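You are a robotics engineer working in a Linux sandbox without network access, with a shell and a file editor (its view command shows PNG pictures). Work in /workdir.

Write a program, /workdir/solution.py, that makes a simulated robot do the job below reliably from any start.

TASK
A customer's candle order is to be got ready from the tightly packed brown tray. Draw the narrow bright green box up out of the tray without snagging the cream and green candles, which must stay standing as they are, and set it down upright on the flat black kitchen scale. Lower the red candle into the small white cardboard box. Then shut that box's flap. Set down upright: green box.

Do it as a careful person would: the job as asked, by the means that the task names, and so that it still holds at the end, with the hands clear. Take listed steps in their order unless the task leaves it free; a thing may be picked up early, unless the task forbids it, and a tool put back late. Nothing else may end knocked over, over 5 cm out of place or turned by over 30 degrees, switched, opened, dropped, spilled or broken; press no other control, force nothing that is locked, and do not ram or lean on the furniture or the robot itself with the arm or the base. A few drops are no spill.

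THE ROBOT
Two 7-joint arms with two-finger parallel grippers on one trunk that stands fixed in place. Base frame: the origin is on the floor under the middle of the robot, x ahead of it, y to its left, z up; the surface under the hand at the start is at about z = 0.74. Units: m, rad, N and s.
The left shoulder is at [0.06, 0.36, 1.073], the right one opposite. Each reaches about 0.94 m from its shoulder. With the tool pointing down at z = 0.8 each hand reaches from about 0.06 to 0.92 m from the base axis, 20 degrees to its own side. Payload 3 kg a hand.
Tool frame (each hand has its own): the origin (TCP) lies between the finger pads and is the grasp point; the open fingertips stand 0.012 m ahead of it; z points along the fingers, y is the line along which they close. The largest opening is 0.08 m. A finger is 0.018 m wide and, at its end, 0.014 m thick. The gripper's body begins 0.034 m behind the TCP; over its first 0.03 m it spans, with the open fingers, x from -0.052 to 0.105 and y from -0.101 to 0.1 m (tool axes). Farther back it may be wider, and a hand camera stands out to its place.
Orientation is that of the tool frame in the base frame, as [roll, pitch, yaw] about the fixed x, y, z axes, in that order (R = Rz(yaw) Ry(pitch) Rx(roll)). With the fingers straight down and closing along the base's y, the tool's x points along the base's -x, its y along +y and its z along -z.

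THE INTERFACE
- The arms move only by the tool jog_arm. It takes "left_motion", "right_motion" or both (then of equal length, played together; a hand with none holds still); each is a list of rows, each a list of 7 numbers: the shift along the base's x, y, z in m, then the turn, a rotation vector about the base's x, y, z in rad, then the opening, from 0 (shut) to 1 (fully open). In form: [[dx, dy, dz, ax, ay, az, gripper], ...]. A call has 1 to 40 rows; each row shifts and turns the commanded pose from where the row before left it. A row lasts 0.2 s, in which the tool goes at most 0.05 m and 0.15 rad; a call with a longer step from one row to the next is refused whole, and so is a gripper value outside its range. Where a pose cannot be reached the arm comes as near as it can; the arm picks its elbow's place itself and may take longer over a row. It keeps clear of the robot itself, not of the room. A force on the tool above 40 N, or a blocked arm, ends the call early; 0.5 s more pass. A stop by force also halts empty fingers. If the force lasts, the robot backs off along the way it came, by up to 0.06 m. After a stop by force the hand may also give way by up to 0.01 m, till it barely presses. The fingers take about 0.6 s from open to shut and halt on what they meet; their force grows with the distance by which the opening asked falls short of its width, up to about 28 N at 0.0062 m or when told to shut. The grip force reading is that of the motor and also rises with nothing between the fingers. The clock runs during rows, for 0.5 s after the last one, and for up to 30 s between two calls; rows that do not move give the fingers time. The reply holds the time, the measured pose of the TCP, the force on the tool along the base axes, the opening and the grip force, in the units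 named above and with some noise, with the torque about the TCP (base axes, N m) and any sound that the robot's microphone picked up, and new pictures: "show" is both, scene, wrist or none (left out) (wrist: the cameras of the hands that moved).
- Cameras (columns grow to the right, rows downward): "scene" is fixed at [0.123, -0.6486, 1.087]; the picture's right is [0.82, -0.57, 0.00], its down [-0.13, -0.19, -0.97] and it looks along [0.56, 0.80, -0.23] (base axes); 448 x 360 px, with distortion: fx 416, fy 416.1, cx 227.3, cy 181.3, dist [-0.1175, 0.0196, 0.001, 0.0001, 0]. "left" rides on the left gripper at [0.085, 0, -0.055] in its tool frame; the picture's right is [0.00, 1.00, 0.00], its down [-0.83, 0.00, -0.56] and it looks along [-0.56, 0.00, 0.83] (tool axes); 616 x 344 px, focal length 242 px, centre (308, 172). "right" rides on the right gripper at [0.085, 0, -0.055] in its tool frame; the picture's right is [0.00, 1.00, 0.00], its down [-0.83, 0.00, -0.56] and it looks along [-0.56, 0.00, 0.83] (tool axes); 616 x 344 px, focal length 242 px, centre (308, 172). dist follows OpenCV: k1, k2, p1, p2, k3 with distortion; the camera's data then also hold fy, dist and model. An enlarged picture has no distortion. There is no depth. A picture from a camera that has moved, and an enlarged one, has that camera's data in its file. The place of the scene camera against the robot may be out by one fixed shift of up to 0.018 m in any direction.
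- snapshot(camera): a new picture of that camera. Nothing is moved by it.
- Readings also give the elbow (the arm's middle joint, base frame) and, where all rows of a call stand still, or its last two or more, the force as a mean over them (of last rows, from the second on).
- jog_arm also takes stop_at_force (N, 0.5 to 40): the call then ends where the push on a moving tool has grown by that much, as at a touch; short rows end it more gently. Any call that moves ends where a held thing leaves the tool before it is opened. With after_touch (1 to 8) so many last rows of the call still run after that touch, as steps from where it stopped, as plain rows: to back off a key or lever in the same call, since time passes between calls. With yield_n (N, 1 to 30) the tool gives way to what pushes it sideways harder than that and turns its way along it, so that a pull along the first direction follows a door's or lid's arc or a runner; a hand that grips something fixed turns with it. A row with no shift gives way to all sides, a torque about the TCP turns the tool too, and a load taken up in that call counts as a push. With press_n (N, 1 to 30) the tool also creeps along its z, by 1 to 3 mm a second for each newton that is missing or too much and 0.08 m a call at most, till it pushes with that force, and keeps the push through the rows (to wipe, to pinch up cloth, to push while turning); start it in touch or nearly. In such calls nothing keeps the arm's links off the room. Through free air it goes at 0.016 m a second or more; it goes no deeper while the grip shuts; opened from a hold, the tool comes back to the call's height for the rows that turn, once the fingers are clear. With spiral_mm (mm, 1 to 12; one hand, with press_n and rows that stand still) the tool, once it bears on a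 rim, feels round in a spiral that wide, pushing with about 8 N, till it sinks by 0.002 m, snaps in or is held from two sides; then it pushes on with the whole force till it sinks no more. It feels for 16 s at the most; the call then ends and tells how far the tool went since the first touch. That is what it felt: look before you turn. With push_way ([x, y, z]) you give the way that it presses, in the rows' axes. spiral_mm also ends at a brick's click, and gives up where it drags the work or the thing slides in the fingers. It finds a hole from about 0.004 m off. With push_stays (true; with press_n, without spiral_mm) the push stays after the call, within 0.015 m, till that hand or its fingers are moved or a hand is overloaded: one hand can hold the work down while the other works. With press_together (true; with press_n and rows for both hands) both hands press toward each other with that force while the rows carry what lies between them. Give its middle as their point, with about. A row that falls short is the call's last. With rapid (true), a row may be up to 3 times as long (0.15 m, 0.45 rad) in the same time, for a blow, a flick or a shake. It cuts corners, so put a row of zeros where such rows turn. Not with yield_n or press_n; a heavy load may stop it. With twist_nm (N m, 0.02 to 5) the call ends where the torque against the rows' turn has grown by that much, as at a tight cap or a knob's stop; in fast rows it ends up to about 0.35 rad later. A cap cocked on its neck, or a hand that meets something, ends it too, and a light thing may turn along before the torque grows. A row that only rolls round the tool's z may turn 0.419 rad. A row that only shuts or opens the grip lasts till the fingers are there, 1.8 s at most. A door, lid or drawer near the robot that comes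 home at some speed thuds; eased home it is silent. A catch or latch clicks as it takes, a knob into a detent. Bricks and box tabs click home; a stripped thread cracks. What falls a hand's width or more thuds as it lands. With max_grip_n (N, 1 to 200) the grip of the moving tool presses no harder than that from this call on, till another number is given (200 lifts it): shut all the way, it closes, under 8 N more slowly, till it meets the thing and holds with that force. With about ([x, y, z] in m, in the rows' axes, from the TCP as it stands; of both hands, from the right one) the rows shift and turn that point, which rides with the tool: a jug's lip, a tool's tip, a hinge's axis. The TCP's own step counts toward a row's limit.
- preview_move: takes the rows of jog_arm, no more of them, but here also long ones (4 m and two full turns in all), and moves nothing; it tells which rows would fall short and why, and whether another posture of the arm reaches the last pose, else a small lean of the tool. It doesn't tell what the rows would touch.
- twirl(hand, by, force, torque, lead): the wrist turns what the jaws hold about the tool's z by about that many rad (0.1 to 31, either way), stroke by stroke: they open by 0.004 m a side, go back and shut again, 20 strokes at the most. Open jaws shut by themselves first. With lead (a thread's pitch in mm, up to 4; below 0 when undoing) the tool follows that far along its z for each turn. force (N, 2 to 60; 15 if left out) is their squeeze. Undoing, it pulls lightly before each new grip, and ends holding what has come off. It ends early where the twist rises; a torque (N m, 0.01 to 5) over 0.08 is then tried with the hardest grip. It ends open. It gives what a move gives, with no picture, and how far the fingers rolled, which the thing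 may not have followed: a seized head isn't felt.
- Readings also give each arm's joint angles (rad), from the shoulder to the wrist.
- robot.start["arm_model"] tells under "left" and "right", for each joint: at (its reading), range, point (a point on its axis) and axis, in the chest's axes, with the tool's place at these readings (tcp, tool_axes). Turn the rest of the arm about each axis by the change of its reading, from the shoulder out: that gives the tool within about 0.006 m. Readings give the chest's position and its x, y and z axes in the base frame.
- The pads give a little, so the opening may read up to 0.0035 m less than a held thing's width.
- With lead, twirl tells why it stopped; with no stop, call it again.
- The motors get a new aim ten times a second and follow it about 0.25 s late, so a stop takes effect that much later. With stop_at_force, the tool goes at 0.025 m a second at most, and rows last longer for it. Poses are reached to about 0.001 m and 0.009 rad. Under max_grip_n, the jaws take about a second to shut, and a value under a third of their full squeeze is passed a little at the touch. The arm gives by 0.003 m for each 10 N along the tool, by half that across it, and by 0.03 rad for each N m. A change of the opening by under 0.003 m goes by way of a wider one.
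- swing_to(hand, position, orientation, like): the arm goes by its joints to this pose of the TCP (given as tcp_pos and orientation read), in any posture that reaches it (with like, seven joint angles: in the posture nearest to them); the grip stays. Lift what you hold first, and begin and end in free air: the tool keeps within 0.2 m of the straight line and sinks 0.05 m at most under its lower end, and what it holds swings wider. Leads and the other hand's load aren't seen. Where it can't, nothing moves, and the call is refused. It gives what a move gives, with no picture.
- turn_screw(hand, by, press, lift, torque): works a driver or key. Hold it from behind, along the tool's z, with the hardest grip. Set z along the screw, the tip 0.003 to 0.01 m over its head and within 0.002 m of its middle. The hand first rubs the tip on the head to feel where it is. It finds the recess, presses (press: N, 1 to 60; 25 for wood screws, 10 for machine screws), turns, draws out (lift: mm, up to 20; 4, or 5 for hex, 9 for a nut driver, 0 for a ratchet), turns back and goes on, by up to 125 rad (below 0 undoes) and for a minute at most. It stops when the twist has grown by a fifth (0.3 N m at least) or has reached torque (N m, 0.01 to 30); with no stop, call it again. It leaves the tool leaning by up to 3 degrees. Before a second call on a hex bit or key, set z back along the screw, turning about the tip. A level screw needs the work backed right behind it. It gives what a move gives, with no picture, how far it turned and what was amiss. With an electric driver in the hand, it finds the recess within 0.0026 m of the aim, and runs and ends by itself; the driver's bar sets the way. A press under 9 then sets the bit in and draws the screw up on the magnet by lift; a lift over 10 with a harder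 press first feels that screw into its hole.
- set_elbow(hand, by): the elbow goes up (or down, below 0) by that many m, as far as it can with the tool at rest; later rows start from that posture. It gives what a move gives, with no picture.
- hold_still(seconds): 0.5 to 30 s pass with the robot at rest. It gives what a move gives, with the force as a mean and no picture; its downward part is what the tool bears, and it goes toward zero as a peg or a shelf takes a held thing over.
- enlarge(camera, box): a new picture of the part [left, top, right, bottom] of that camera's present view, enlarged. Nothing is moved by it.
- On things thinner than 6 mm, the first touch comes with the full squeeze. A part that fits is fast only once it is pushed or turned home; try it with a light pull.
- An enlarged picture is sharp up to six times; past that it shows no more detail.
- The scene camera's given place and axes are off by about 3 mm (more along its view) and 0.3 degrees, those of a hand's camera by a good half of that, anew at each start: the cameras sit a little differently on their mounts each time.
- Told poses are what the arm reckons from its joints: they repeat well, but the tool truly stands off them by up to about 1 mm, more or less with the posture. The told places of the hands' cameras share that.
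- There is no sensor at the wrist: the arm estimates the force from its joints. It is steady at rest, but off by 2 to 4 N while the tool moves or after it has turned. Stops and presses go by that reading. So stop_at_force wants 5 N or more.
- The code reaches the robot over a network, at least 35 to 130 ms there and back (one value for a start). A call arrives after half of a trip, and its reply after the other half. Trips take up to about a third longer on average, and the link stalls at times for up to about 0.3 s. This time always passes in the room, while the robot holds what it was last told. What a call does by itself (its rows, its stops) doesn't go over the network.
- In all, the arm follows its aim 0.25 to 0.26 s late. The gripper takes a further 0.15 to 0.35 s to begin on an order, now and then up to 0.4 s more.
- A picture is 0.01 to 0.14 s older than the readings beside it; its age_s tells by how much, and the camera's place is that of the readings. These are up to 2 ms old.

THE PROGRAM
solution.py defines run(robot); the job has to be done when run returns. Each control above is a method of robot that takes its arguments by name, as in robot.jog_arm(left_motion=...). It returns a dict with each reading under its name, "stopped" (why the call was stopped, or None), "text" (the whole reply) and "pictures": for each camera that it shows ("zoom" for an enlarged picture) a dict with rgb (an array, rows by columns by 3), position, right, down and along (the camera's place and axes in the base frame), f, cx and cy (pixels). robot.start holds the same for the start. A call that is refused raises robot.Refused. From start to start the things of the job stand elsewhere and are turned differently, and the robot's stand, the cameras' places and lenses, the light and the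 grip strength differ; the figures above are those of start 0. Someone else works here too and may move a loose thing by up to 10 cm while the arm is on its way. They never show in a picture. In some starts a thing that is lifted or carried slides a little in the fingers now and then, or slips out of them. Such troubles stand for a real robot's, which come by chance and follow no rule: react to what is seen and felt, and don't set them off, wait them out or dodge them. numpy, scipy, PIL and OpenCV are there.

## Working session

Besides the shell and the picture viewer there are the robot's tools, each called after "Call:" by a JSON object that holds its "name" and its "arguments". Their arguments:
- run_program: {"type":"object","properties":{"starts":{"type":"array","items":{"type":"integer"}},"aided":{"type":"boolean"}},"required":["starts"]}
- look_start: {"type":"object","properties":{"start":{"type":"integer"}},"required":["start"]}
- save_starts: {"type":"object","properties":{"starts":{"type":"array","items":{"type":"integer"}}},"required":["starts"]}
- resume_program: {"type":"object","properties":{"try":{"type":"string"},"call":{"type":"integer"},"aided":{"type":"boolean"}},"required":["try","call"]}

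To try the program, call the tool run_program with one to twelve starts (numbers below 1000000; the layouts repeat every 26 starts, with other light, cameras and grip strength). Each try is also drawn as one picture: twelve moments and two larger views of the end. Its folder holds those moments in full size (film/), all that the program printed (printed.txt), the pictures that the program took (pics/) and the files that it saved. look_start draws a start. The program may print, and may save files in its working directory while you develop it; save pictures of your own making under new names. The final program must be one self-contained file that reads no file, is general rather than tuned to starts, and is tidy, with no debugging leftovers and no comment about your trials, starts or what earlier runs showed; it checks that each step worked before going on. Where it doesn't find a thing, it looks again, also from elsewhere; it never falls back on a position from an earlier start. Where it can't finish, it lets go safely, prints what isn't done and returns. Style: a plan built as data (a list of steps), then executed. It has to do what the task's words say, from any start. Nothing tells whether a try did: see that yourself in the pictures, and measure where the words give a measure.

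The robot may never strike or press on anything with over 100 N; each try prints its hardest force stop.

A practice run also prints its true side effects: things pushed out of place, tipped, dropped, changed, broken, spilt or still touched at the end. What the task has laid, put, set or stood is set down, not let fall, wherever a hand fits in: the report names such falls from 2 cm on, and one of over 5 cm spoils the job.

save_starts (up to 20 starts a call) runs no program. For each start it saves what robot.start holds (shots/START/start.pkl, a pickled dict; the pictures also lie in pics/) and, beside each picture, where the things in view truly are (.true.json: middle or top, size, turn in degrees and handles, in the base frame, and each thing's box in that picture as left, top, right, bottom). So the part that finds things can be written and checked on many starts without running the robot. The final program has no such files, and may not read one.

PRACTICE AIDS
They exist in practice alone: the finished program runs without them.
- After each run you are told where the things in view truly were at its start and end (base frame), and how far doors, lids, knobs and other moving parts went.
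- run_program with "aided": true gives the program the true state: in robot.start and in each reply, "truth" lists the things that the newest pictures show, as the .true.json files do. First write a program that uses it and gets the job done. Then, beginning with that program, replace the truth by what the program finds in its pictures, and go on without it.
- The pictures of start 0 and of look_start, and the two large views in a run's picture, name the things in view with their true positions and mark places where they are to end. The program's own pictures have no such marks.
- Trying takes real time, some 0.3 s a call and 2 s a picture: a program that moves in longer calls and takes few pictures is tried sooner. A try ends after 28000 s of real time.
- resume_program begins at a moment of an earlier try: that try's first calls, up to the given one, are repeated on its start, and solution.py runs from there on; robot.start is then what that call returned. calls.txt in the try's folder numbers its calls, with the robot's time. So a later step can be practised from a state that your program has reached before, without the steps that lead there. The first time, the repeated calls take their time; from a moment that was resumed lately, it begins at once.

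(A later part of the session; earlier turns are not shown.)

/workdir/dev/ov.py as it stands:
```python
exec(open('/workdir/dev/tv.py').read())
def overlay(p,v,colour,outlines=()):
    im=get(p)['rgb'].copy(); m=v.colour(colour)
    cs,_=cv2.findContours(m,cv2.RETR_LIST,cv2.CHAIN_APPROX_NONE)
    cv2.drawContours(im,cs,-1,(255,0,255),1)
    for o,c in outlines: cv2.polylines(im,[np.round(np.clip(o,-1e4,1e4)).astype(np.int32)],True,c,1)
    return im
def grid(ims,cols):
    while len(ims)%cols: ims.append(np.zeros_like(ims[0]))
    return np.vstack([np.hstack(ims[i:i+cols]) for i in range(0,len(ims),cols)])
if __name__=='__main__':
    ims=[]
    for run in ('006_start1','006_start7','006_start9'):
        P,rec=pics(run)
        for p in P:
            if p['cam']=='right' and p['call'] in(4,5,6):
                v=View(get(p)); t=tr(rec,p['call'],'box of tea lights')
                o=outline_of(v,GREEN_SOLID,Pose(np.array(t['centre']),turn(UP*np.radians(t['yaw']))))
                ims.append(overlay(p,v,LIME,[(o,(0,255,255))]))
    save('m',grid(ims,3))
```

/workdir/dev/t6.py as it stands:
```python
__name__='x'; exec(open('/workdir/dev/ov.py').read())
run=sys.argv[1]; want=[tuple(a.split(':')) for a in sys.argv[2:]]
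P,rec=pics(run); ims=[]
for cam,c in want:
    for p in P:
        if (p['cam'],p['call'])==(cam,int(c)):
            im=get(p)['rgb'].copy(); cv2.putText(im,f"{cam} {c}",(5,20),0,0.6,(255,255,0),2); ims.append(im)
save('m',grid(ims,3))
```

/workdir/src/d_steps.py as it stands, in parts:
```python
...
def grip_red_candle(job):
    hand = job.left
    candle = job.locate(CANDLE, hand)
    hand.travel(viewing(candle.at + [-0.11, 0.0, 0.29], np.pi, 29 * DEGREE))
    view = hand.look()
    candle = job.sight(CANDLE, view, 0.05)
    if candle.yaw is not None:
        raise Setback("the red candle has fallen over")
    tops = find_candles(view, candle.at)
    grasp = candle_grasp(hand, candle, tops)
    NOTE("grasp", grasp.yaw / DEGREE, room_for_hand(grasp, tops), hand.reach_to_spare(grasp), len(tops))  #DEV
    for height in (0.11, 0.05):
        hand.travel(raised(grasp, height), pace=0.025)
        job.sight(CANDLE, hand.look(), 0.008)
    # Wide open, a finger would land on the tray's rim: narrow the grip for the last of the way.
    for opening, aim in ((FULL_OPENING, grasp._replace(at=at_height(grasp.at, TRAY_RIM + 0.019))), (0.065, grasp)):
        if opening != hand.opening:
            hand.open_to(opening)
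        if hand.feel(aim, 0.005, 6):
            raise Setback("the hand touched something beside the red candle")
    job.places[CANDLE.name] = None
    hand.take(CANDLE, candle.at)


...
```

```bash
    view = hand.look()
    box = job.sight(WHITE_BOX, view, 0.03)
    angles = np.linspace(find_flap(view, box)[0] + 25 * DEGREE, 6 * DEGREE, 10)
    over_lip = HINGE_HEIGHT + FLAP_LENGTH + 0.035
    hand.travel(Aim(at_height(behind_flap(box, angles[0]).at, over_lip), box.yaw, -26 * DEGREE))
    box = job.sight(WHITE_BOX, hand.look(), 0.008)
    arc = [behind_flap(box, angle) for angle in angles]
    hand.move(raised(arc[0], over_lip - arc[0].at[2]), arc[0], pace=0.012)
    hand.move(*arc[1:], pace=0.004)
    shut = behind_flap(box, 0.0)
    touched = hand.feel(raised(shut, -0.006), 0.001, 5)
    NOTE("flap touch", touched, 1000 * (hand.tool.at[2] - shut.at[2]))  #DEV
    if not touched or hand.tool.at[2] > shut.at[2] + 0.005:
        raise Setback("the flap did not come down on its seat")


def check_flap(job):
    hand, box = job.left, job.places[WHITE_BOX.name]
    hand.rise_to(hand.tool.at[2] + 0.04, pace=0.008)
    hand.opening = FULL_OPENING
    hand.travel(facing(box.at, box.yaw, 35 * DEGREE, 0.24))
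    angle, contrast = find_flap(hand.look(), box, 0, 100)
    if angle > 7 * DEGREE or contrast < 0.4:
        raise Setback("the flap is not shut")


def clear_hands(job):
    for hand in (job.left, job.right):
        hand.travel(survey_aim(*RESTS[hand.side]))


# ---------------------------------------------------------------- the plan

# After a setback the plan goes on at `again`, or repeats the step if a hand still has its load.
Step = namedtuple("Step", "name action again")
PLAN = [
    Step("lift the hands", lift_hands, lift_hands),
    Step("find the scale", watch_scale, watch_scale),
    Step("grip the green box", grip_green_box, grip_green_box),
    Step("draw the green box up out of the tray", draw_up_green_box, grip_green_box),
    Step("set the green box upright on the scale", set_green_box_on_scale, grip_green_box),
    Step("see that the green box stands on the scale", check_green_box, grip_green_box),
    Step("find the white box open", inspect_white_box, inspect_white_box),
    Step("grip the red candle", grip_red_candle, grip_red_candle),
    Step("lift the red candle", lift_red_candle, grip_red_candle),
    Step("lower the red candle into the white box", lower_candle_into_box, inspect_white_box),
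    Step("see that the red candle is in the white box", check_red_candle, inspect_white_box),
    Step("shut the flap", shut_flap, shut_flap),
    Step("see that the flap is shut", check_flap, shut_flap),
    Step("take the hands clear", clear_hands, clear_hands),
]
TRIES_PER_STEP = 4


def back_off(job):
    """After a setback: an empty hand opens, and both get clear of the things."""
    for hand in (job.left, job.right):
        if not hand.load and hand.opening < 0.07:
            hand.open_to(0.072)
        hand.rise_to(CLEAR_HEIGHT, pace=0.012)
        if not hand.load:
            hand.opening = FULL_OPENING


def let_go(job):
    """Put what a hand still holds back where it was taken from."""
    for hand in (job.left, job.right):
        if hand.load:
            taken_at = hand.load.taken_at
            hand.travel(raised(taken_at, 0.14), pace=0.02)
            hand.feel(raised(taken_at, -0.005), 0.004, 6)
            hand.open_to(0.072)
    back_off(job)


def run(robot):
    job, troubles = Job(robot), (Setback, robot.Refused)
    actions, tries, index = [step.action for step in PLAN], [0] * len(PLAN), 0
    while index < len(PLAN) and tries[index] < TRIES_PER_STEP:
        step = PLAN[index]
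        NOTE("STEP", step.name)  #DEV
        try:
            step.action(job)
            index += 1
        except troubles as trouble:
            print(f"{step.name}: {trouble}")
            tries[index] += 1
            try:
                back_off(job)
            except troubles as trouble:
                print(f"backing off: {trouble}")
            if tries[index] < TRIES_PER_STEP and not (job.left.load or job.right.load):
                index = actions.index(step.again)
    if index == len(PLAN):
        print("done: the green box stands on the scale, the red candle is in the white box, its flap is shut")
        return
    try:
        let_go(job)
    except troubles as trouble:
        print(f"letting go: {trouble}")
    print("not done: " + "; ".join(step.name for step in PLAN[index:]))
E
cat > dev/devtail.py <<'E'

# ---- development harness
import pickle, builtins
_LOG = None
def _fmt(a):
    if isinstance(a, Spot): return "(%.4f %.4f %.3f | %s)" % (*a.at, "-" if a.yaw is None else "%.1f" % (a.yaw / DEGREE))
    if isinstance(a, np.ndarray): return str(np.round(a, 1).tolist())
    if isinstance(a, (float, np.floating)): return "%.3f" % a
    return str(a)
def NOTE(*a):
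    if _LOG: builtins.print("   ", *map(_fmt, a), file=_LOG.f, flush=True)
class Log:
    def __init__(s,robot):
        s.robot=robot; s.start=robot.start; s.Refused=robot.Refused; s.known={}; s.rec=[]; s.n=0; s.f=open('log.txt','w'); s.note(robot.start,'start',{})
    def note(s,r,name,k):
        line=[]
        for t in r.get('truth') or []:
            if t['name'] in('box of tea lights','red pillar candle','kitchen scale','small white box','small white box front flap'):
                old=s.known.get(t['name'])
                key=lambda q:tuple(x for x in (q['centre'],q.get('yaw'),q.get('tilt'),q.get('now')) if x is not None)
                if old is None or key(old)!=key(t): line.append((t['name'][-9:],key(t)))
                s.known[t['name']]=t
        heard=[l for l in r['text'].split('\n') if 'heard' in l]
        h='left' if 'left_motion' in k else 'right' if 'right_motion' in k else None
        d='%s %s w%.4f F%s'%(h[0],r[h+'_tcp_pos'],r[h+'_opening'],r[h+'_wrist_force']) if h else k.get('camera','')
        builtins.print(s.n,name[:4],r.get('time',''),d,(r.get('stopped') or '')[:70],heard or '',line or '',file=s.f,flush=True)
        s.rec.append({k:(v if k!='pictures' else {c:{kk:vv for kk,vv in p.items() if kk!='rgb'} for c,p in v.items()}) for k,v in r.items() if k!='text'})
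    def __getattr__(s,name):
        fn=getattr(s.robot,name)
        def call(**k):
            r=fn(**k); s.n+=1; s.note(r,name,k); return r
        return call
def print(*a):
    builtins.print(*a); NOTE("PRINT", *a)
_run = run
def run(robot):
    global _LOG
    _LOG = Log(robot)
    try: _run(_LOG)
    finally: pickle.dump(_LOG.rec, open('rec.pkl','wb'))
E
cat > dev/build.sh <<'E'
#!/bin/bash
# dev/build.sh dev|final [extra]
cd /workdir
if [ "$1" = final ]; then cat src/[a-z]_*.py | grep -v '#DEV$' > solution.py
else cat src/[a-z]_*.py dev/devtail.py $2 > solution.py; fi
python3 -c "import ast;ast.parse(open('solution.py').read())" && wc -l solution.py
E
chmod +x dev/build.sh; dev/build.sh dev; python3 -m pyflakes solution.py 2>&1 | head
cat > dev/tv.py <<'E'
import sys,time; sys.path.insert(0,'/workdir/dev')
from data import *
NOTES=[]
def NOTE(*a): NOTES.append(a)
exec(''.join(open(f).read() for f in sorted(glob.glob('/workdir/src/[a-z]_*.py'))))
def tr(rec,i,name):
    for r in rec[i::-1]:
        for t in r.get('truth') or []:
            if t['name']==name: return t
def mm(d): return np.round(np.array(d)*1000,1).tolist()
E
python3 - <<'E'
exec(open('/workdir/dev/tv.py').read())
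class R: start={}
for s in SURVEYS:
    h=Hand(R,s)
    for v in SURVEYS[s]+[RESTS[s]]:
        a=survey_aim(*v); print(s,v,np.round(a.at,3),round(a.lean/DEGREE),round(h.reach_to_spare(a),3))
h=Hand(R,'left')
for G in ((0.71,-0.04),(0.76,-0.14),(0.81,-0.14)):
    G=np.array([*G,0]); sc=at_height(G+[-0.23,-0.11,0],SCALE_TOP); box=Spot(at_height(G+[-0.265,0.205,0],BOX_RIM),8*DEGREE); red=at_height(G+[0,0.125,0],0.779)
    for n,a in dict(watch=facing(sc,115*DEGREE,42*DEGREE,0.5),insp=facing(box.at,np.pi,0,0.28),red=viewing(red+[-0.11,0,0.29],np.pi,29*DEGREE),grasp=Aim(red+UP*0.023,np.pi,CANDLE_LEAN),lift=Aim(red+UP*0.16,np.pi,CANDLE_LEAN),above=Aim(box.at+UP*0.165,box.yaw,CANDLE_LEAN),top=facing(box.at,box.yaw,12*DEGREE,0.24),fl=facing(box.at,box.yaw,35*DEGREE,0.24)).items():
        print(G[:2],n,np.round(a.at,3),round(a.lean/DEGREE),round(h.reach_to_spare(a),3))
E
```

```text
977 solution.py
python3.13: No module named pyflakes
right (0.45, -0.12, 18) [ 0.517 -0.12   1.124] -16 0.166
right (0.55, -0.22, 18) [ 0.617 -0.22   1.124] -16 0.11
right (0.38, -0.25, 10) [ 0.435 -0.25   1.115] -24 0.246
right (0.56, -0.08, 30) [ 0.641 -0.08   1.139] -4 0.085
right (0.4, -0.33, 16) [ 0.464 -0.33   1.121] -18 0.247
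left (0.55, 0.14, 4) [0.596 0.14  1.11 ] -30 0.067
left (0.5, 0.1, 28) [0.579 0.1   1.136] -6 0.137
left (0.46, 0.26, 4) [0.506 0.26  1.11 ] -30 0.172
left (0.6, 0.05, 10) [0.655 0.05  1.115] -24 0.004
left (0.38, 0.12, 10) [0.435 0.12  1.115] -24 0.21
left (0.38, 0.3, 16) [0.444 0.3   1.121] -18 0.261
[ 0.71 -0.04] watch [0.377 0.07  1.087] 8 0.341
[ 0.71 -0.04] insp [0.485 0.165 1.012] -34 0.196
[ 0.71 -0.04] red [0.68  0.085 1.007] -5 0.094
[ 0.71 -0.04] grasp [0.71  0.085 0.802] 15 0.14
[ 0.71 -0.04] lift [0.71  0.085 0.939] 15 0.146
[ 0.71 -0.04] above [0.445 0.165 0.99 ] 15 0.305
[ 0.71 -0.04] top [0.437 0.164 0.977] -22 0.43
[ 0.71 -0.04] fl [0.496 0.172 0.968] 1 0.316
[ 0.76 -0.14] watch [ 0.427 -0.03   1.087] 8 0.249
[ 0.76 -0.14] insp [0.535 0.065 1.012] -34 0.116
[ 0.76 -0.14] red [ 0.73  -0.015  1.007] -5 0.008
[ 0.76 -0.14] grasp [ 0.76  -0.015  0.802] 15 0.051
[ 0.76 -0.14] lift [ 0.76  -0.015  0.939] 15 0.056
[ 0.76 -0.14] above [0.495 0.065 0.99 ] 15 0.22
[ 0.76 -0.14] top [0.487 0.064 0.977] -22 0.332
[ 0.76 -0.14] fl [0.546 0.072 0.968] 1 0.228
[ 0.81 -0.14] watch [ 0.477 -0.03   1.087] 8 0.217
[ 0.81 -0.14] insp [0.585 0.065 1.012] -34 0.071
[ 0.81 -0.14] red [ 0.78  -0.015  1.007] -5 -0.035
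[ 0.81 -0.14] grasp [ 0.81  -0.015  0.802] 15 0.008
[ 0.81 -0.14] lift [ 0.81  -0.015  0.939] 15 0.012
[ 0.81 -0.14] above [0.545 0.065 0.99 ] 15 0.178
[ 0.81 -0.14] top [0.537 0.064 0.977] -22 0.293
[ 0.81 -0.14] fl [0.596 0.072 0.968] 1 0.185
```

```bash
cd /workdir && sed -i 's/viewing(candle.at + \[-0.11, 0.0, 0.29\], np.pi, 29 \* DEGREE)/viewing(candle.at + [-0.155, 0.02, 0.28], np.pi, 35 * DEGREE)/' src/d_steps.py && dev/build.sh dev
```

```text
977 solution.py
```

Call:
{"name": "run_program", "arguments": {"starts": [1,11], "aided": true}}

```text
start 1: the program ran to its end; ended at 198 s after 122 calls; force stops 0; side effects: none; picture: runs/007_start1/film.png
truly, at the start (base frame, m): box of tea lights middle [0.71, -0.14, 0.826], turned -90.0 degrees; kitchen scale middle [0.48, -0.25, 0.749], turned 0.0 degrees; red pillar candle middle [0.71, -0.015, 0.779], turned -90.0 degrees; small white box inside top [0.445, 0.065, 0.743], turned -82.0 degrees; small white box front flap middle [0.4, 0.059, 0.864], turned to 92.0 degrees (shut 0.0, open 150.0); cream pillar candle middle [0.642, -0.09, 0.789], turned -90.0 degrees; cream pillar candle middle [0.799, -0.076, 0.789], turned 164.0 degrees; sewing machine winder spindle middle [0.64, 0.304, 1.046], turned to -0.0 degrees (shut 0.0, open 360.0); sewing machine bobbin winder middle [0.64, 0.312, 1.043], slid to 0.0 (shut 0.0, open 0.012); sewing machine stitch dial middle [0.587, 0.323, 0.98], turned to 0.0 degrees (shut 0.0, open 144.0); sewing machine hand wheel middle [0.665, 0.241, 0.98], turned to -0.0 degrees (shut 0.0, open 360.0); sewing machine reverse button middle [0.597, 0.281, 0.875], slid to -0.0 (shut 0.0, open 0.003); sewing machine start and stop button middle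 [0.594, 0.326, 0.875], slid to -0.0 (shut 0.0, open 0.003); small brown carton left flap middle [0.677, 0.225, 0.885], turned to 100.1 degrees (shut 0.0, open 150.0); sewing machine power switch middle [0.622, 0.245, 0.825], slid to 0.0 (shut 0.0, open 0.014); sewing machine middle [0.644, 0.446, 0.908], turned -86.0 degrees
truly, at the end (base frame, m): box of tea lights middle [0.484, -0.252, 0.84], turned -91.0 degrees; kitchen scale middle [0.48, -0.25, 0.749], turned 0.0 degrees; red pillar candle middle [0.447, 0.065, 0.778], turned 90.0 degrees; small white box front flap middle [0.437, 0.063, 0.832], turned to -0.0 degrees (shut 0.0, open 150.0); cream pillar candle middle [0.642, -0.09, 0.789], turned -90.0 degrees; cream pillar candle middle [0.799, -0.076, 0.789], turned 164.0 degrees; sewing machine stitch dial middle [0.587, 0.323, 0.98], turned to 0.0 degrees (shut 0.0, open 144.0); sewing machine hand wheel middle [0.665, 0.241, 0.98], turned to -0.0 degrees (shut 0.0, open 360.0); sewing machine start and stop button middle [0.594, 0.326, 0.875], slid to -0.0 (shut 0.0, open 0.003); sewing machine reverse button middle [0.597, 0.281, 0.875], slid to -0.0 (shut 0.0, open 0.003); small brown carton left flap middle [0.677, 0.225, 0.885], turned to 100.1 degrees (shut 0.0, open 150.0); sewing machine middle [0.644, 0.446, 0.908], turned -86.0 degrees; sewing machine power switch middle [0.622, 0.245, 0.825], slid to 0.0 (shut 0.0, open 0.014); sewing machine plug middle [0.483, 0.353, 0.761], turned 20.0 degrees; kitchen scale tare button middle [0.535, -0.336, 0.759], slid to -0.0 (shut 0.0, open 0.002); green pillar candle middle [0.642, -0.224, 0.799], turned -90.0 degrees
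truly, parts that move: small white box front flap turns from 0 (shut) to 150 (open) degrees: 92 at the start, -0 to 92 on the way, -0 at the end; sewing machine winder spindle turns from 0 (shut) to 360 (open) degrees: -0 at the start, -0 to -0 on the way, -0 at the end; sewing machine bobbin winder slides from 0 (shut) to 12 (open) mm: 0 at the start, 0 to 0 on the way, 0 at the end; sewing machine stitch dial turns from 0 (shut) to 144 (open) degrees: 0 at the start, 0 to 0 on the way, 0 at the end; sewing machine hand wheel turns from 0 (shut) to 360 (open) degrees: -0 at the start, -0 to -0 on the way, -0 at the end; sewing machine reverse button slides from 0 (shut) to 3 (open) mm: -0 at the start, -0 to -0 on the way, -0 at the end; sewing machine start and stop button slides from 0 (shut) to 3 (open) mm: -0 at the start, -0 to -0 on the way, -0 at the end; small brown carton left flap turns from 0 (shut) to 150 (open) degrees: 100.1 at the start, 100.1 to 100.1 on the way, 100.1 at the end
lift the red candle: the red candle has slipped out of the fingers
shut the flap: the flap did not come down on its seat
shut the flap: the flap did not come down on its seat
shut the flap: the flap did not come down on its seat
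done: the green box stands on the scale, the red candle is in the white box, its flap is shut

start 11: the program ran to its end; ended at 37 s after 25 calls; force stops 0; side effects: none; picture: runs/007_start11/film.png
truly, at the start (base frame, m): box of tea lights middle [0.81, -0.04, 0.826], turned -90.0 degrees; kitchen scale middle [0.58, -0.15, 0.749], turned 0.0 degrees; red pillar candle middle [0.81, 0.085, 0.779], turned -90.0 degrees; small white box inside top [0.545, 0.165, 0.743], turned -82.0 degrees; small white box front flap middle [0.5, 0.159, 0.864], turned to 92.0 degrees (shut 0.0, open 150.0); cream pillar candle middle [0.716, 0.032, 0.789], turned -152.0 degrees; cream pillar candle middle [0.9, 0.04, 0.789], turned -134.0 degrees; computer tower power button middle [0.567, -0.666, 0.92], slid to -0.0 (shut 0.0, open 0.003); sewing machine winder spindle middle [0.74, 0.404, 1.046], turned to -0.0 degrees (shut 0.0, open 360.0); sewing machine bobbin winder middle [0.74, 0.412, 1.043], slid to 0.0 (shut 0.0, open 0.012); sewing machine hand wheel middle [0.765, 0.341, 0.98], turned to -0.0 degrees (shut 0.0, open 360.0); sewing machine reverse button middle [0.697, 0.381, 0.875], slid to -0.0 (shut 0.0, open 0.003); sewing machine start and stop button middle [0.694, 0.426, 0.875], slid to -0.0 (shut 0.0, open 0.003); small brown carton left flap middle [0.777, 0.325, 0.885], turned to 100.1 degrees (shut 0.0, open 150.0); sewing machine power switch middle [0.722, 0.345, 0.825], slid to 0.0 (shut 0.0, open 0.014); small white box middle [0.545, 0.165, 0.782], turned -82.0 degrees
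truly, at the end (base frame, m): box of tea lights middle [0.814, -0.041, 0.826], turned -90.0 degrees; kitchen scale middle [0.58, -0.15, 0.749], turned 0.0 degrees; red pillar candle middle [0.81, 0.085, 0.779], turned -90.0 degrees; small white box inside top [0.545, 0.165, 0.743], turned -82.0 degrees; small white box front flap middle [0.5, 0.159, 0.864], turned to 92.0 degrees (shut 0.0, open 150.0); cream pillar candle middle [0.716, 0.032, 0.789], turned -152.0 degrees; cream pillar candle middle [0.9, 0.04, 0.789], turned -134.0 degrees; small white box middle [0.545, 0.165, 0.782], turned -82.0 degrees; green pillar candle middle [0.742, -0.124, 0.799], turned -90.0 degrees; cream pillar candle middle [0.742, -0.057, 0.789], turned -90.0 degrees; green pillar candle middle [0.878, -0.124, 0.799], turned -90.0 degrees; cream pillar candle middle [0.878, -0.057, 0.789], turned -90.0 degrees; flat packet middle [0.562, 0.035, 0.749], turned -81.0 degrees; cream pillar candle middle [0.81, -0.157, 0.789], turned -90.0 degrees; candle box middle [0.81, -0.03, 0.765], turned -90.0 degrees; sewing machine hand wheel middle [0.765, 0.341, 0.98], turned to -0.0 degrees (shut 0.0, open 360.0)
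truly, parts that move: small white box front flap turns from 0 (shut) to 150 (open) degrees: 92 at the start, 92 to 92 on the way, 92 at the end; computer tower power button slides from 0 (shut) to 3 (open) mm: -0 at the start, -0 to -0 on the way, -0 at the end; sewing machine winder spindle turns from 0 (shut) to 360 (open) degrees: -0 at the start, -0 to -0 on the way, -0 at the end; sewing machine bobbin winder slides from 0 (shut) to 12 (open) mm: 0 at the start, 0 to 0 on the way, 0 at the end; sewing machine hand wheel turns from 0 (shut) to 360 (open) degrees: -0 at the start, -0 to -0 on the way, -0 at the end; sewing machine reverse button slides from 0 (shut) to 3 (open) mm: -0 at the start, -0 to -0 on the way, -0 at the end; sewing machine start and stop button slides from 0 (shut) to 3 (open) mm: -0 at the start, -0 to -0 on the way, -0 at the end; small brown carton left flap turns from 0 (shut) to 150 (open) degrees: 100.1 at the start, 100.1 to 100.1 on the way, 100.1 at the end
draw the green box up out of the tray: the green box has slipped out of the fingers
grip the green box: the right hand falls short of its aim
grip the green box: the right hand falls short of its aim
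grip the green box: the right hand falls short of its aim
grip the green box: the right hand falls short of its aim
not done: grip the green box; draw the green box up out of the tray; set the green box upright on the scale; see that the green box stands on the scale; find the white box open; grip the red candle; lift the red candle; lower the red candle into the white box; see that the red candle is in the white box; shut the flap; see that the flap is shut; take the hands clear
```

```bash
cd /workdir && cut -c1-230 runs/007_start1/log.txt | head -220
```

```text
0 star 0.0    [('ea lights', ([0.71, -0.14, 0.826], -90.0, 0)), ('hen scale', ([0.48, -0.25, 0.749], 0.0, 0)), ('ar candle', ([0.71, -0.015, 0.779], -90.0, 0)), ('ront flap', ([0.4, 0.059, 0.864], 92.0))]
    STEP lift the hands
1 jog_ 1.4 l [0.4695, 0.2112, 1.1697] w0.0800 F[-0.7, 0.3, -0.5]   
2 jog_ 2.5 r [0.47, -0.2087, 1.1701] w0.0800 F[1.6, 1.4, 0.8]   
3 jog_ 4.3 l [0.4438, 0.3001, 1.1218] w0.0800 F[-1.5, -0.6, 0.7]   
    STEP find the scale
4 jog_ 6.1 r [0.5166, -0.1188, 1.124] w0.0800 F[0.5, 0.9, -0.3]   
5 snap  right   
    rectangle 0.738
    locate scale (0.4848 -0.2532 0.753 | 88.7)
6 jog_ 9.9 l [0.3819, -0.0334, 1.0823] w0.0800 F[-0.8, -0.4, 0.2]   [('white box', ([0.445, 0.065, 0.782], -82.0, 0))]
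    STEP grip the green box
7 jog_ 10.6 r [0.5165, -0.1188, 1.1242] w0.0800 F[1.3, 0.5, 1.6]   
8 snap  right   
    solid 0.712
    locate green box (0.7088 -0.1400 0.827 | -90.2)
9 jog_ 15.1 r [0.7091, -0.16, 1.0209] w0.0800 F[-2.6, 3.9, 4.1]   
10 snap  right   
    solid 0.898
    sight green box (0.7092 -0.1404 0.827 | -90.1)
11 jog_ 16.7 r [0.7083, -0.1505, 0.971] w0.0800 F[-1.9, 3.7, 4.9]   
12 snap  right   
    solid 0.902
    sight green box (0.7096 -0.1404 0.827 | -90.1)
13 jog_ 18.3 r [0.71, -0.14, 0.9253] w0.0800 F[-2.7, 3.1, 5.0]   
14 snap  right   
    solid 0.924
    sight green box (0.7105 -0.1404 0.827 | -90.1)
15 jog_ 21.3 r [0.7105, -0.1402, 0.8817] w0.0800 F[0.8, -0.3, -0.4]   
16 jog_ 23.2 r [0.7101, -0.1402, 0.8818] w0.0600 F[0.3, -0.5, 0.4]   
17 snap  right   
    held 0.821 [0.0, -0.7, -0.1]
    STEP draw the green box up out of the tray
18 jog_ 24.9 r [0.7112, -0.1402, 0.8961] w0.0600 F[-0.6, -0.2, -6.0]   [('ea lights', ([0.711, -0.14, 0.841], -90.0, 0))]
19 jog_ 28.0 r [0.7112, -0.1401, 1.0105] w0.0600 F[0.4, 0.1, -6.8]   [('ea lights', ([0.712, -0.14, 0.955], -90.0, 1))]
20 snap  right   
    held 0.814 [-0.3, -0.6, 0.2]
21 jog_ 28.9 r [0.7112, -0.1401, 1.0103] w0.0600 F[0.5, -0.8, -6.3]   
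22 snap  right   
    held 0.813 [-0.3, -0.7, 0.1]
    STEP set the green box upright on the scale
23 jog_ 29.7 l [0.3823, -0.0333, 1.0822] w0.0800 F[-0.4, -0.1, -0.2]   
24 snap  left   
    rectangle 0.681
    sight scale (0.4803 -0.2529 0.753 | 86.3)
25 jog_ 33.0 r [0.4798, -0.2534, 1.0272] w0.0600 F[1.4, -0.8, -7.0]   [('ea lights', ([0.48, -0.253, 0.972], -94.0, 0))]
26 snap  left   
    rectangle 0.623
    sight scale (0.4838 -0.2519 0.753 | 89.5)
27 snap  right   
    held 0.864 [-0.1, -1.0, 0.1]
28 jog_ 35.4 r [0.4827, -0.2519, 0.9262] w0.0600 F[-0.1, -0.4, -4.9]   [('ea lights', ([0.483, -0.252, 0.871], -91.0, 0))]
29 snap  right   [('ea lights', ([0.483, -0.251, 0.871], -91.0, 0))]
    held 0.829 [-0.2, -0.7, 0.2]
30 jog_ 38.6 r [0.4837, -0.252, 0.8965] w0.0598 F[0.4, 0.0, -6.0] stopped in row 13 (right hand): the force on the tool changed by as mu  [('ea lights', ([0.484, -0.252, 0.841], -91.0, 0))]
    touch 0.640
31 jog_ 40.6 r [0.4837, -0.2519, 0.8964] w0.0798 F[1.7, 0.2, -0.2]   [('ea lights', ([0.484, -0.252, 0.84], -91.0, 0))]
    STEP see that the green box stands on the scale
32 jog_ 43.2 r [0.4827, -0.2713, 1.0465] w0.0798 F[1.0, -0.7, -1.1]   
33 snap  right   
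    solid 0.983
    check green (0.4838 -0.2517 0.841 | -90.8)
34 jog_ 47.5 r [0.4647, -0.3302, 1.1213] w0.0798 F[2.7, -2.1, -5.4]   
    STEP find the white box open
35 jog_ 50.7 l [0.5953, 0.1408, 1.1098] w0.0800 F[-1.1, -0.4, -1.7]   
36 snap  left   
    rectangle 0.790
    flap 92.000 0.801
    flap 100.000 0.588
    locate white box (0.4440 0.0624 0.825 | 7.5)
37 jog_ 54.7 l [0.4984, 0.0639, 1.0121] w0.0800 F[-0.7, -0.8, 0.3]   
38 snap  left   
    rectangle 0.789
    sight white box (0.4445 0.0625 0.825 | 7.9)
    flap 92.000 0.773
    STEP grip the red candle
39 jog_ 57.1 l [0.5964, 0.1404, 1.1094] w0.0800 F[-1.8, -1.1, 0.2]   
40 snap  left   
    solid 0.800
    solid 0.675
    locate red candle (0.7103 -0.0197 0.779 | -)
41 jog_ 59.8 l [0.6411, -0.0002, 1.0055] w0.0800 F[-1.8, -0.1, -0.6]   
42 snap  left   
    solid 0.956
    sight red candle (0.7088 -0.0174 0.779 | -)
    grasp 188.000 0.020 0.090 4
43 jog_ 62.1 l [0.7094, -0.0171, 0.9122] w0.0800 F[-1.5, -0.2, 0.7]   
44 snap  left   
    solid 0.960
    sight red candle (0.7091 -0.0168 0.779 | -)
45 jog_ 63.5 l [0.7087, -0.0176, 0.8526] w0.0800 F[0.0, -1.0, 0.1]   
46 snap  left   
    solid 0.960
    sight red candle (0.7090 -0.0168 0.779 | -)
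47 jog_ 66.2 l [0.7086, -0.0178, 0.8091] w0.0800 F[-0.2, 1.1, -0.6]   
48 jog_ 68.2 l [0.7086, -0.0177, 0.8091] w0.0651 F[-0.4, 0.6, -0.1]   
49 jog_ 69.3 l [0.709, -0.0169, 0.8018] w0.0651 F[0.1, 0.4, 0.6]   
50 jog_ 71.5 l [0.7091, -0.017, 0.8019] w0.0589 F[0.5, 0.6, 0.4]   [('ar candle', ([0.71, -0.016, 0.779], -90.0, 0))]
51 snap  left   
    held 0.888 [1.6, 1.2, -3.1]
    STEP lift the red candle
52 jog_ 73.1 l [0.7088, -0.0166, 0.817] w0.0589 F[0.7, 0.2, -2.5]   [('ar candle', ([0.71, -0.016, 0.794], -90.0, 0))]
53 jog_ 75.0 l [0.7098, -0.0164, 0.8771] w0.0000 F[0.7, 0.2, 1.5] stopped in row 7 (left hand): the held thing left the tool; the comman  [('ar candle', ([0.708, -0.015, 0.779], -90.0, 0))]
    PRINT lift the red candle: the red candle has slipped out of the fingers
54 jog_ 77.1 l [0.7091, -0.0161, 0.8761] w0.0722 F[0.9, 0.6, 0.6]   
55 jog_ 80.0 l [0.7089, -0.0163, 1.001] w0.0722 F[-0.7, 1.0, 0.3]   
    STEP grip the red candle
56 jog_ 83.0 l [0.5965, 0.1398, 1.1103] w0.0800 F[0.3, -1.0, -0.5]   
57 snap  left   
    solid 0.800
    solid 0.666
    locate red candle (0.7081 -0.0191 0.779 | -)
58 jog_ 85.7 l [0.639, 0.0007, 1.005] w0.0800 F[0.7, -0.5, 0.3]   
59 snap  left   
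    solid 0.958
    sight red candle (0.7072 -0.0169 0.779 | -)
    grasp 188.000 0.020 0.091 4
60 jog_ 88.0 l [0.7073, -0.0168, 0.9119] w0.0800 F[-0.7, -0.2, 0.4]   
61 snap  left   
    solid 0.953
    sight red candle (0.7071 -0.0166 0.779 | -)
62 jog_ 89.5 l [0.7075, -0.0176, 0.852] w0.0800 F[0.0, -0.1, 0.0]   
63 snap  left   
    solid 0.956
    sight red candle (0.7071 -0.0166 0.779 | -)
64 jog_ 92.1 l [0.7073, -0.0159, 0.8083] w0.0800 F[-1.0, 0.7, 0.8]   
65 jog_ 93.9 l [0.7073, -0.0159, 0.8084] w0.0651 F[-0.9, 1.2, 0.8]   
66 jog_ 95.0 l [0.7075, -0.0171, 0.8024] w0.0651 F[0.7, -0.7, -0.3]   
67 jog_ 97.0 l [0.7076, -0.0169, 0.8025] w0.0589 F[0.4, -0.6, 0.2]   [('ar candle', ([0.708, -0.016, 0.779], -90.0, 0))]
68 snap  left   
    held 0.730 [4.2, -0.2, -2.4]
    STEP lift the red candle
69 jog_ 98.6 l [0.7076, -0.0168, 0.8171] w0.0589 F[-0.6, -0.4, -3.0]   [('ar candle', ([0.708, -0.016, 0.794], -90.0, 0))]
70 jog_ 101.4 l [0.7069, -0.0171, 0.9346] w0.0589 F[0.5, -1.2, -2.5]   [('ar candle', ([0.708, -0.016, 0.911], -90.0, 1))]
71 snap  left   
    held 0.751 [4.1, 0.5, -3.9]
    STEP lower the red candle into the white box
72 jog_ 107.8 l [0.4464, 0.064, 0.9902] w0.0589 F[0.5, -2.1, -3.5]   [('ar candle', ([0.445, 0.064, 0.967], 90.0, 0))]
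73 snap  left   
    rectangle 0.736
    sight white box (0.4458 0.0657 0.825 | 7.5)
74 snap  left   
    held 0.792 [3.5, -0.7, -2.0]
75 jog_ 110.1 l [0.4481, 0.0657, 0.9029] w0.0589 F[0.3, -1.0, -2.8]   [('ar candle', ([0.447, 0.066, 0.88], 89.0, 0))]
76 snap  left   
    rectangle 0.526
    sight white box (0.4466 0.0658 0.825 | 7.9)
77 snap  left   
    held 0.822 [3.6, -1.4, -1.5]
78 jog_ 111.5 l [0.4484, 0.0659, 0.8949] w0.0589 F[0.9, -0.8, -2.5]   [('ar candle', ([0.447, 0.066, 0.872], 90.0, 0))]
79 jog_ 118.7 l [0.448, 0.0662, 0.8014] w0.0589 F[-0.6, -0.3, -2.1] stopped in row 33 (left hand): the force on the tool changed by as muc  [('ar candle', ([0.447, 0.066, 0.778], 90.0, 0))]
    touch 0.793
80 jog_ 120.5 l [0.4484, 0.0663, 0.8013] w0.0718 F[-1.0, -0.8, -0.3]   
    STEP see that the red candle is in the white box
81 jog_ 123.4 l [0.4479, 0.067, 0.9307] w0.0718 F[0.0, -1.2, 0.0]   
82 jog_ 125.8 l [0.4387, 0.0637, 0.9772] w0.0718 F[-1.6, 0.0, -1.6]   
83 snap  left   
    rectangle 0.802
    sight white box (0.4456 0.0657 0.825 | 7.9)
    STEP shut the flap
84 jog_ 127.4 l [0.4375, 0.0644, 0.9771] w0.0398 F[-1.4, 0.0, -0.4]   
85 snap  left   
    rectangle 0.801
    sight white box (0.4461 0.0657 0.825 | 8.3)
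    flap 2.000 0.520
86 jog_ 129.0 l [0.4434, 0.0657, 0.9364] w0.0398 F[-0.7, -0.5, -2.0]   
87 snap  left   
    rectangle 0.551
    sight white box (0.4463 0.0658 0.825 | 7.9)
88 jog_ 131.9 l [0.443, 0.0656, 0.8697] w0.0398 F[-1.8, -1.0, -0.2]   
89 jog_ 134.4 l [0.4505, 0.066, 0.8523] w0.0398 F[-1.9, 1.0, 3.8]   [('ront flap', ([0.401, 0.058, 0.864], 91.3))]
90 jog_ 135.9 l [0.4513, 0.0662, 0.8521] w0.0398 F[-0.2, 0.4, 3.1] stopped in row 4 (left hand): the force on the tool changed by as much  [('ront flap', ([0.401, 0.058, 0.864], 90.1))]
    flap touch True 7.100
    PRINT shut the flap: the flap did not come down on its seat
91 jog_ 137.8 l [0.4506, 0.0655, 0.8524] w0.0718 F[-0.6, 1.2, 4.3]   [('ront flap', ([0.401, 0.058, 0.864], 90.7)), ('white box', ([0.445, 0.064, 0.782], -82.0, 0))]
92 jog_ 141.2 l [0.4498, 0.066, 0.9992] w0.0718 F[-0.3, 0.4, -2.1]   [('ront flap', ([0.401, 0.058, 0.864], 91.1))]
    STEP shut the flap
93 jog_ 142.9 l [0.4379, 0.0649, 0.9774] w0.0398 F[0.8, 1.2, -1.2]   
94 snap  left   
    rectangle 0.809
    sight white box (0.4459 0.0652 0.825 | 8.3)
    flap 2.000 0.509
95 jog_ 144.5 l [0.4433, 0.0647, 0.9354] w0.0398 F[0.5, 0.5, -2.0]   
96 snap  left   
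    rectangle 0.556
    sight white box (0.4459 0.0652 0.825 | 8.3)
97 jog_ 147.4 l [0.4436, 0.0643, 0.8701] w0.0398 F[1.8, 0.5, -1.3]   
98 jog_ 150.0 l [0.4501, 0.0662, 0.853] w0.0398 F[0.7, 1.3, 5.3]   [('ront flap', ([0.402, 0.058, 0.864], 89.3))]
99 jog_ 151.1 l [0.4499, 0.0658, 0.8534] w0.0398 F[-0.5, -0.9, 1.4] stopped in row 3 (left hand): the force on the tool changed by as much  [('ront flap', ([0.402, 0.058, 0.864], 89.5))]
    flap touch True 8.400
    PRINT shut the flap: the flap did not come down on its seat
100 jog_ 153.1 l [0.4494, 0.0665, 0.8532] w0.0718 F[-0.9, -0.4, 1.1]   [('ront flap', ([0.401, 0.058, 0.864], 90.0))]
101 jog_ 156.4 l [0.4495, 0.066, 0.9993] w0.0718 F[-0.9, 0.4, 0.7]   
    STEP shut the flap
102 jog_ 158.1 l [0.4372, 0.0639, 0.9773] w0.0398 F[-1.6, -0.8, -0.5]   
103 snap  left   
    rectangle 0.831
    sight white box (0.4459 0.0652 0.825 | 8.3)
    flap 4.000 0.493
104 jog_ 159.8 l [0.4422, 0.0647, 0.9358] w0.0398 F[-1.5, 0.0, -0.4]   
105 snap  left   
    rectangle 0.562
    sight white box (0.4460 0.0647 0.825 | 8.3)
106 jog_ 162.8 l [0.4421, 0.0648, 0.8718] w0.0398 F[-0.6, 1.6, 0.8]   
107 jog_ 165.4 l [0.4503, 0.0645, 0.8528] w0.0398 F[-0.3, -1.7, 2.7]   [('ar candle', ([0.447, 0.065, 0.778], 90.0, 0)), ('ront flap', ([0.402, 0.058, 0.864], 88.7))]
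108 jog_ 166.4 l [0.4504, 0.0644, 0.8532] w0.0398 F[-0.2, 0.0, 2.3] stopped in row 2 (left hand): the force on the tool changed by as much  [('ar candle', ([0.447, 0.066, 0.778], 90.0, 0)), ('ront flap', ([0.402, 0.058, 0.864], 89
    flap touch True 8.200
    PRINT shut the flap: the flap did not come down on its seat
109 jog_ 168.5 l [0.4504, 0.0644, 0.8533] w0.0718 F[-0.2, 0.4, 3.9]   [('ar candle', ([0.447, 0.065, 0.778], 90.0, 0)), ('ront flap', ([0.402, 0.058, 0.864], 89.2))]
110 jog_ 171.9 l [0.4497, 0.0646, 0.9991] w0.0718 F[0.6, 1.7, 0.8]   [('ront flap', ([0.402, 0.058, 0.864], 89.3))]
    STEP shut the flap
111 jog_ 173.6 l [0.438, 0.0633, 0.9778] w0.0398 F[-0.2, 1.5, 0.0]   
112 snap  left   
    rectangle 0.792
    sight white box (0.4456 0.0641 0.825 | 8.3)
    flap 66.000 0.511
113 jog_ 175.4 l [0.3906, 0.0562, 0.9354] w0.0398 F[-1.2, 1.1, 0.6]   
114 snap  left   
    rectangle 0.788
    sight white box (0.4456 0.0641 0.825 | 8.3)
```

```bash
cd /workdir && cut -c1-230 runs/007_start11/log.txt
```

```text
0 star 0.0    [('ea lights', ([0.81, -0.04, 0.826], -90.0, 0)), ('hen scale', ([0.58, -0.15, 0.749], 0.0, 0)), ('ar candle', ([0.81, 0.085, 0.779], -90.0, 0)), ('ront flap', ([0.5, 0.159, 0.864], 92.0)), ('white box', ([0.545, 0.1
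    STEP lift the hands
1 jog_ 1.4 l [0.4701, 0.2801, 1.1701] w0.0800 F[0.5, -1.5, 0.5]   
2 jog_ 2.9 r [0.4047, -0.5987, 1.1707] w0.0800 F[-0.2, -1.9, 1.3]   
3 jog_ 4.7 l [0.4438, 0.2997, 1.1216] w0.0800 F[0.4, -0.3, -0.2]   
    STEP find the scale
4 jog_ 8.6 r [0.5164, -0.1195, 1.1231] w0.0800 F[-0.6, -1.6, 0.7]   
5 snap  right   
    rectangle 0.772
    locate scale (0.5825 -0.1505 0.753 | -89.2)
6 jog_ 12.4 l [0.4801, 0.0702, 1.0816] w0.0800 F[-3.0, 1.5, 0.3]   
    STEP grip the green box
7 jog_ 13.2 r [0.5165, -0.1196, 1.1231] w0.0800 F[-0.2, -2.0, 1.9]   
8 snap  right   
    solid 0.743
    locate green box (0.8074 -0.0412 0.827 | -90.0)
9 jog_ 18.0 r [0.8078, -0.0619, 1.0357] w0.0800 F[-1.8, -0.8, 0.9]   
10 snap  right   
    solid 0.962
    sight green box (0.8094 -0.0452 0.827 | -89.6)
11 jog_ 19.7 r [0.8097, -0.0547, 0.985] w0.0800 F[-3.4, -2.2, 1.3]   
12 snap  right   
    solid 0.786
    sight green box (0.8086 -0.0459 0.827 | -89.9)
13 jog_ 21.4 r [0.8085, -0.0455, 0.9405] w0.0800 F[-2.3, -1.1, 0.7]   
14 snap  right   
    solid 0.794
    sight green box (0.8109 -0.0432 0.827 | -90.0)
15 jog_ 24.3 r [0.8107, -0.0433, 0.8958] w0.0800 F[-0.4, -0.9, -0.5]   
16 jog_ 26.3 r [0.8107, -0.0432, 0.8959] w0.0599 F[-2.5, -2.2, -0.5]   [('ea lights', ([0.811, -0.04, 0.827], -90.0, 0))]
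17 snap  right   
    held 0.685 [1.8, 4.8, 0.2]
    STEP draw the green box up out of the tray
18 jog_ 28.0 r [0.8113, -0.0434, 0.9104] w0.0599 F[-0.9, -1.9, -5.3]   [('ea lights', ([0.811, -0.04, 0.841], -90.0, 0))]
19 jog_ 29.9 r [0.8109, -0.043, 0.964] w0.0000 F[-1.1, -1.0, 0.6] stopped in row 7 (right hand): the held thing left the tool; the comma  [('ea lights', ([0.814, -0.041, 0.826], -90.0, 0))]
    PRINT draw the green box up out of the tray: the green box has slipped out of the fingers
20 jog_ 32.1 r [0.8108, -0.0428, 0.9639] w0.0715 F[-1.4, 0.2, -0.6]   
21 jog_ 33.4 r [0.8109, -0.043, 1.0] w0.0715 F[-0.8, 0.2, 1.1]   
    STEP grip the green box
22 jog_ 34.8 r [0.8096, -0.0434, 1.1043] w0.0794 F[0.8, -0.2, 0.2]   
    PRINT grip the green box: the right hand falls short of its aim
    STEP grip the green box
23 jog_ 35.6 r [0.8089, -0.0436, 1.1071] w0.0794 F[0.1, -0.9, 0.1]   
    PRINT grip the green box: the right hand falls short of its aim
    STEP grip the green box
24 jog_ 36.3 r [0.8076, -0.0435, 1.1117] w0.0794 F[0.2, -1.6, -0.4]   
    PRINT grip the green box: the right hand falls short of its aim
    STEP grip the green box
25 jog_ 37.1 r [0.8059, -0.0436, 1.1147] w0.0794 F[1.8, -1.2, -0.9]   
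    PRINT grip the green box: the right hand falls short of its aim
    PRINT not done: grip the green box; draw the green box up out of the tray; set the green box upright on the scale; see that the green box stands on the scale; find the white box open; grip the red candle; lift the red candle; 
```

```bash
cd /workdir && python3 dev/t6.py 007_start1 left:26 left:38 left:42 left:73 left:76 left:85 left:87 left:114 left:120; tail -22 runs/007_start1/log.txt | cut -c1-200
```

```text
111 jog_ 173.6 l [0.438, 0.0633, 0.9778] w0.0398 F[-0.2, 1.5, 0.0]   
112 snap  left   
    rectangle 0.792
    sight white box (0.4456 0.0641 0.825 | 8.3)
    flap 66.000 0.511
113 jog_ 175.4 l [0.3906, 0.0562, 0.9354] w0.0398 F[-1.2, 1.1, 0.6]   
114 snap  left   
    rectangle 0.788
    sight white box (0.4456 0.0641 0.825 | 8.3)
115 jog_ 178.0 l [0.3905, 0.0564, 0.8978] w0.0398 F[0.3, 1.9, -0.4]   
116 jog_ 184.2 l [0.4491, 0.0645, 0.8515] w0.0398 F[-1.0, 0.9, 0.3]   [('ront flap', ([0.436, 0.063, 0.835], 5.5))]
117 jog_ 186.3 l [0.4498, 0.0646, 0.8459] w0.0398 F[1.2, 0.4, 1.0] stopped in row 8 (left hand): the force on the tool changed by as much ['heard: thud'] [('ront flap', ([0.437, 0.063, 0.832], -0.0))]
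    flap touch True 0.900
    STEP see that the flap is shut
118 jog_ 188.1 l [0.4497, 0.0645, 0.8858] w0.0398 F[1.4, 0.4, 0.2]   
119 jog_ 189.8 l [0.4972, 0.0717, 0.9681] w0.0798 F[1.9, 0.4, 0.6]   
120 snap  left   
    flap 0.000 0.690
    STEP take the hands clear
121 jog_ 196.9 l [0.4426, 0.3002, 1.122] w0.0798 F[1.7, 0.3, 0.9]   
122 jog_ 197.6 r [0.4647, -0.3302, 1.1213] w0.0798 F[2.7, -1.6, -4.1]   
    PRINT done: the green box stands on the scale, the red candle is in the white box, its flap is shut
```

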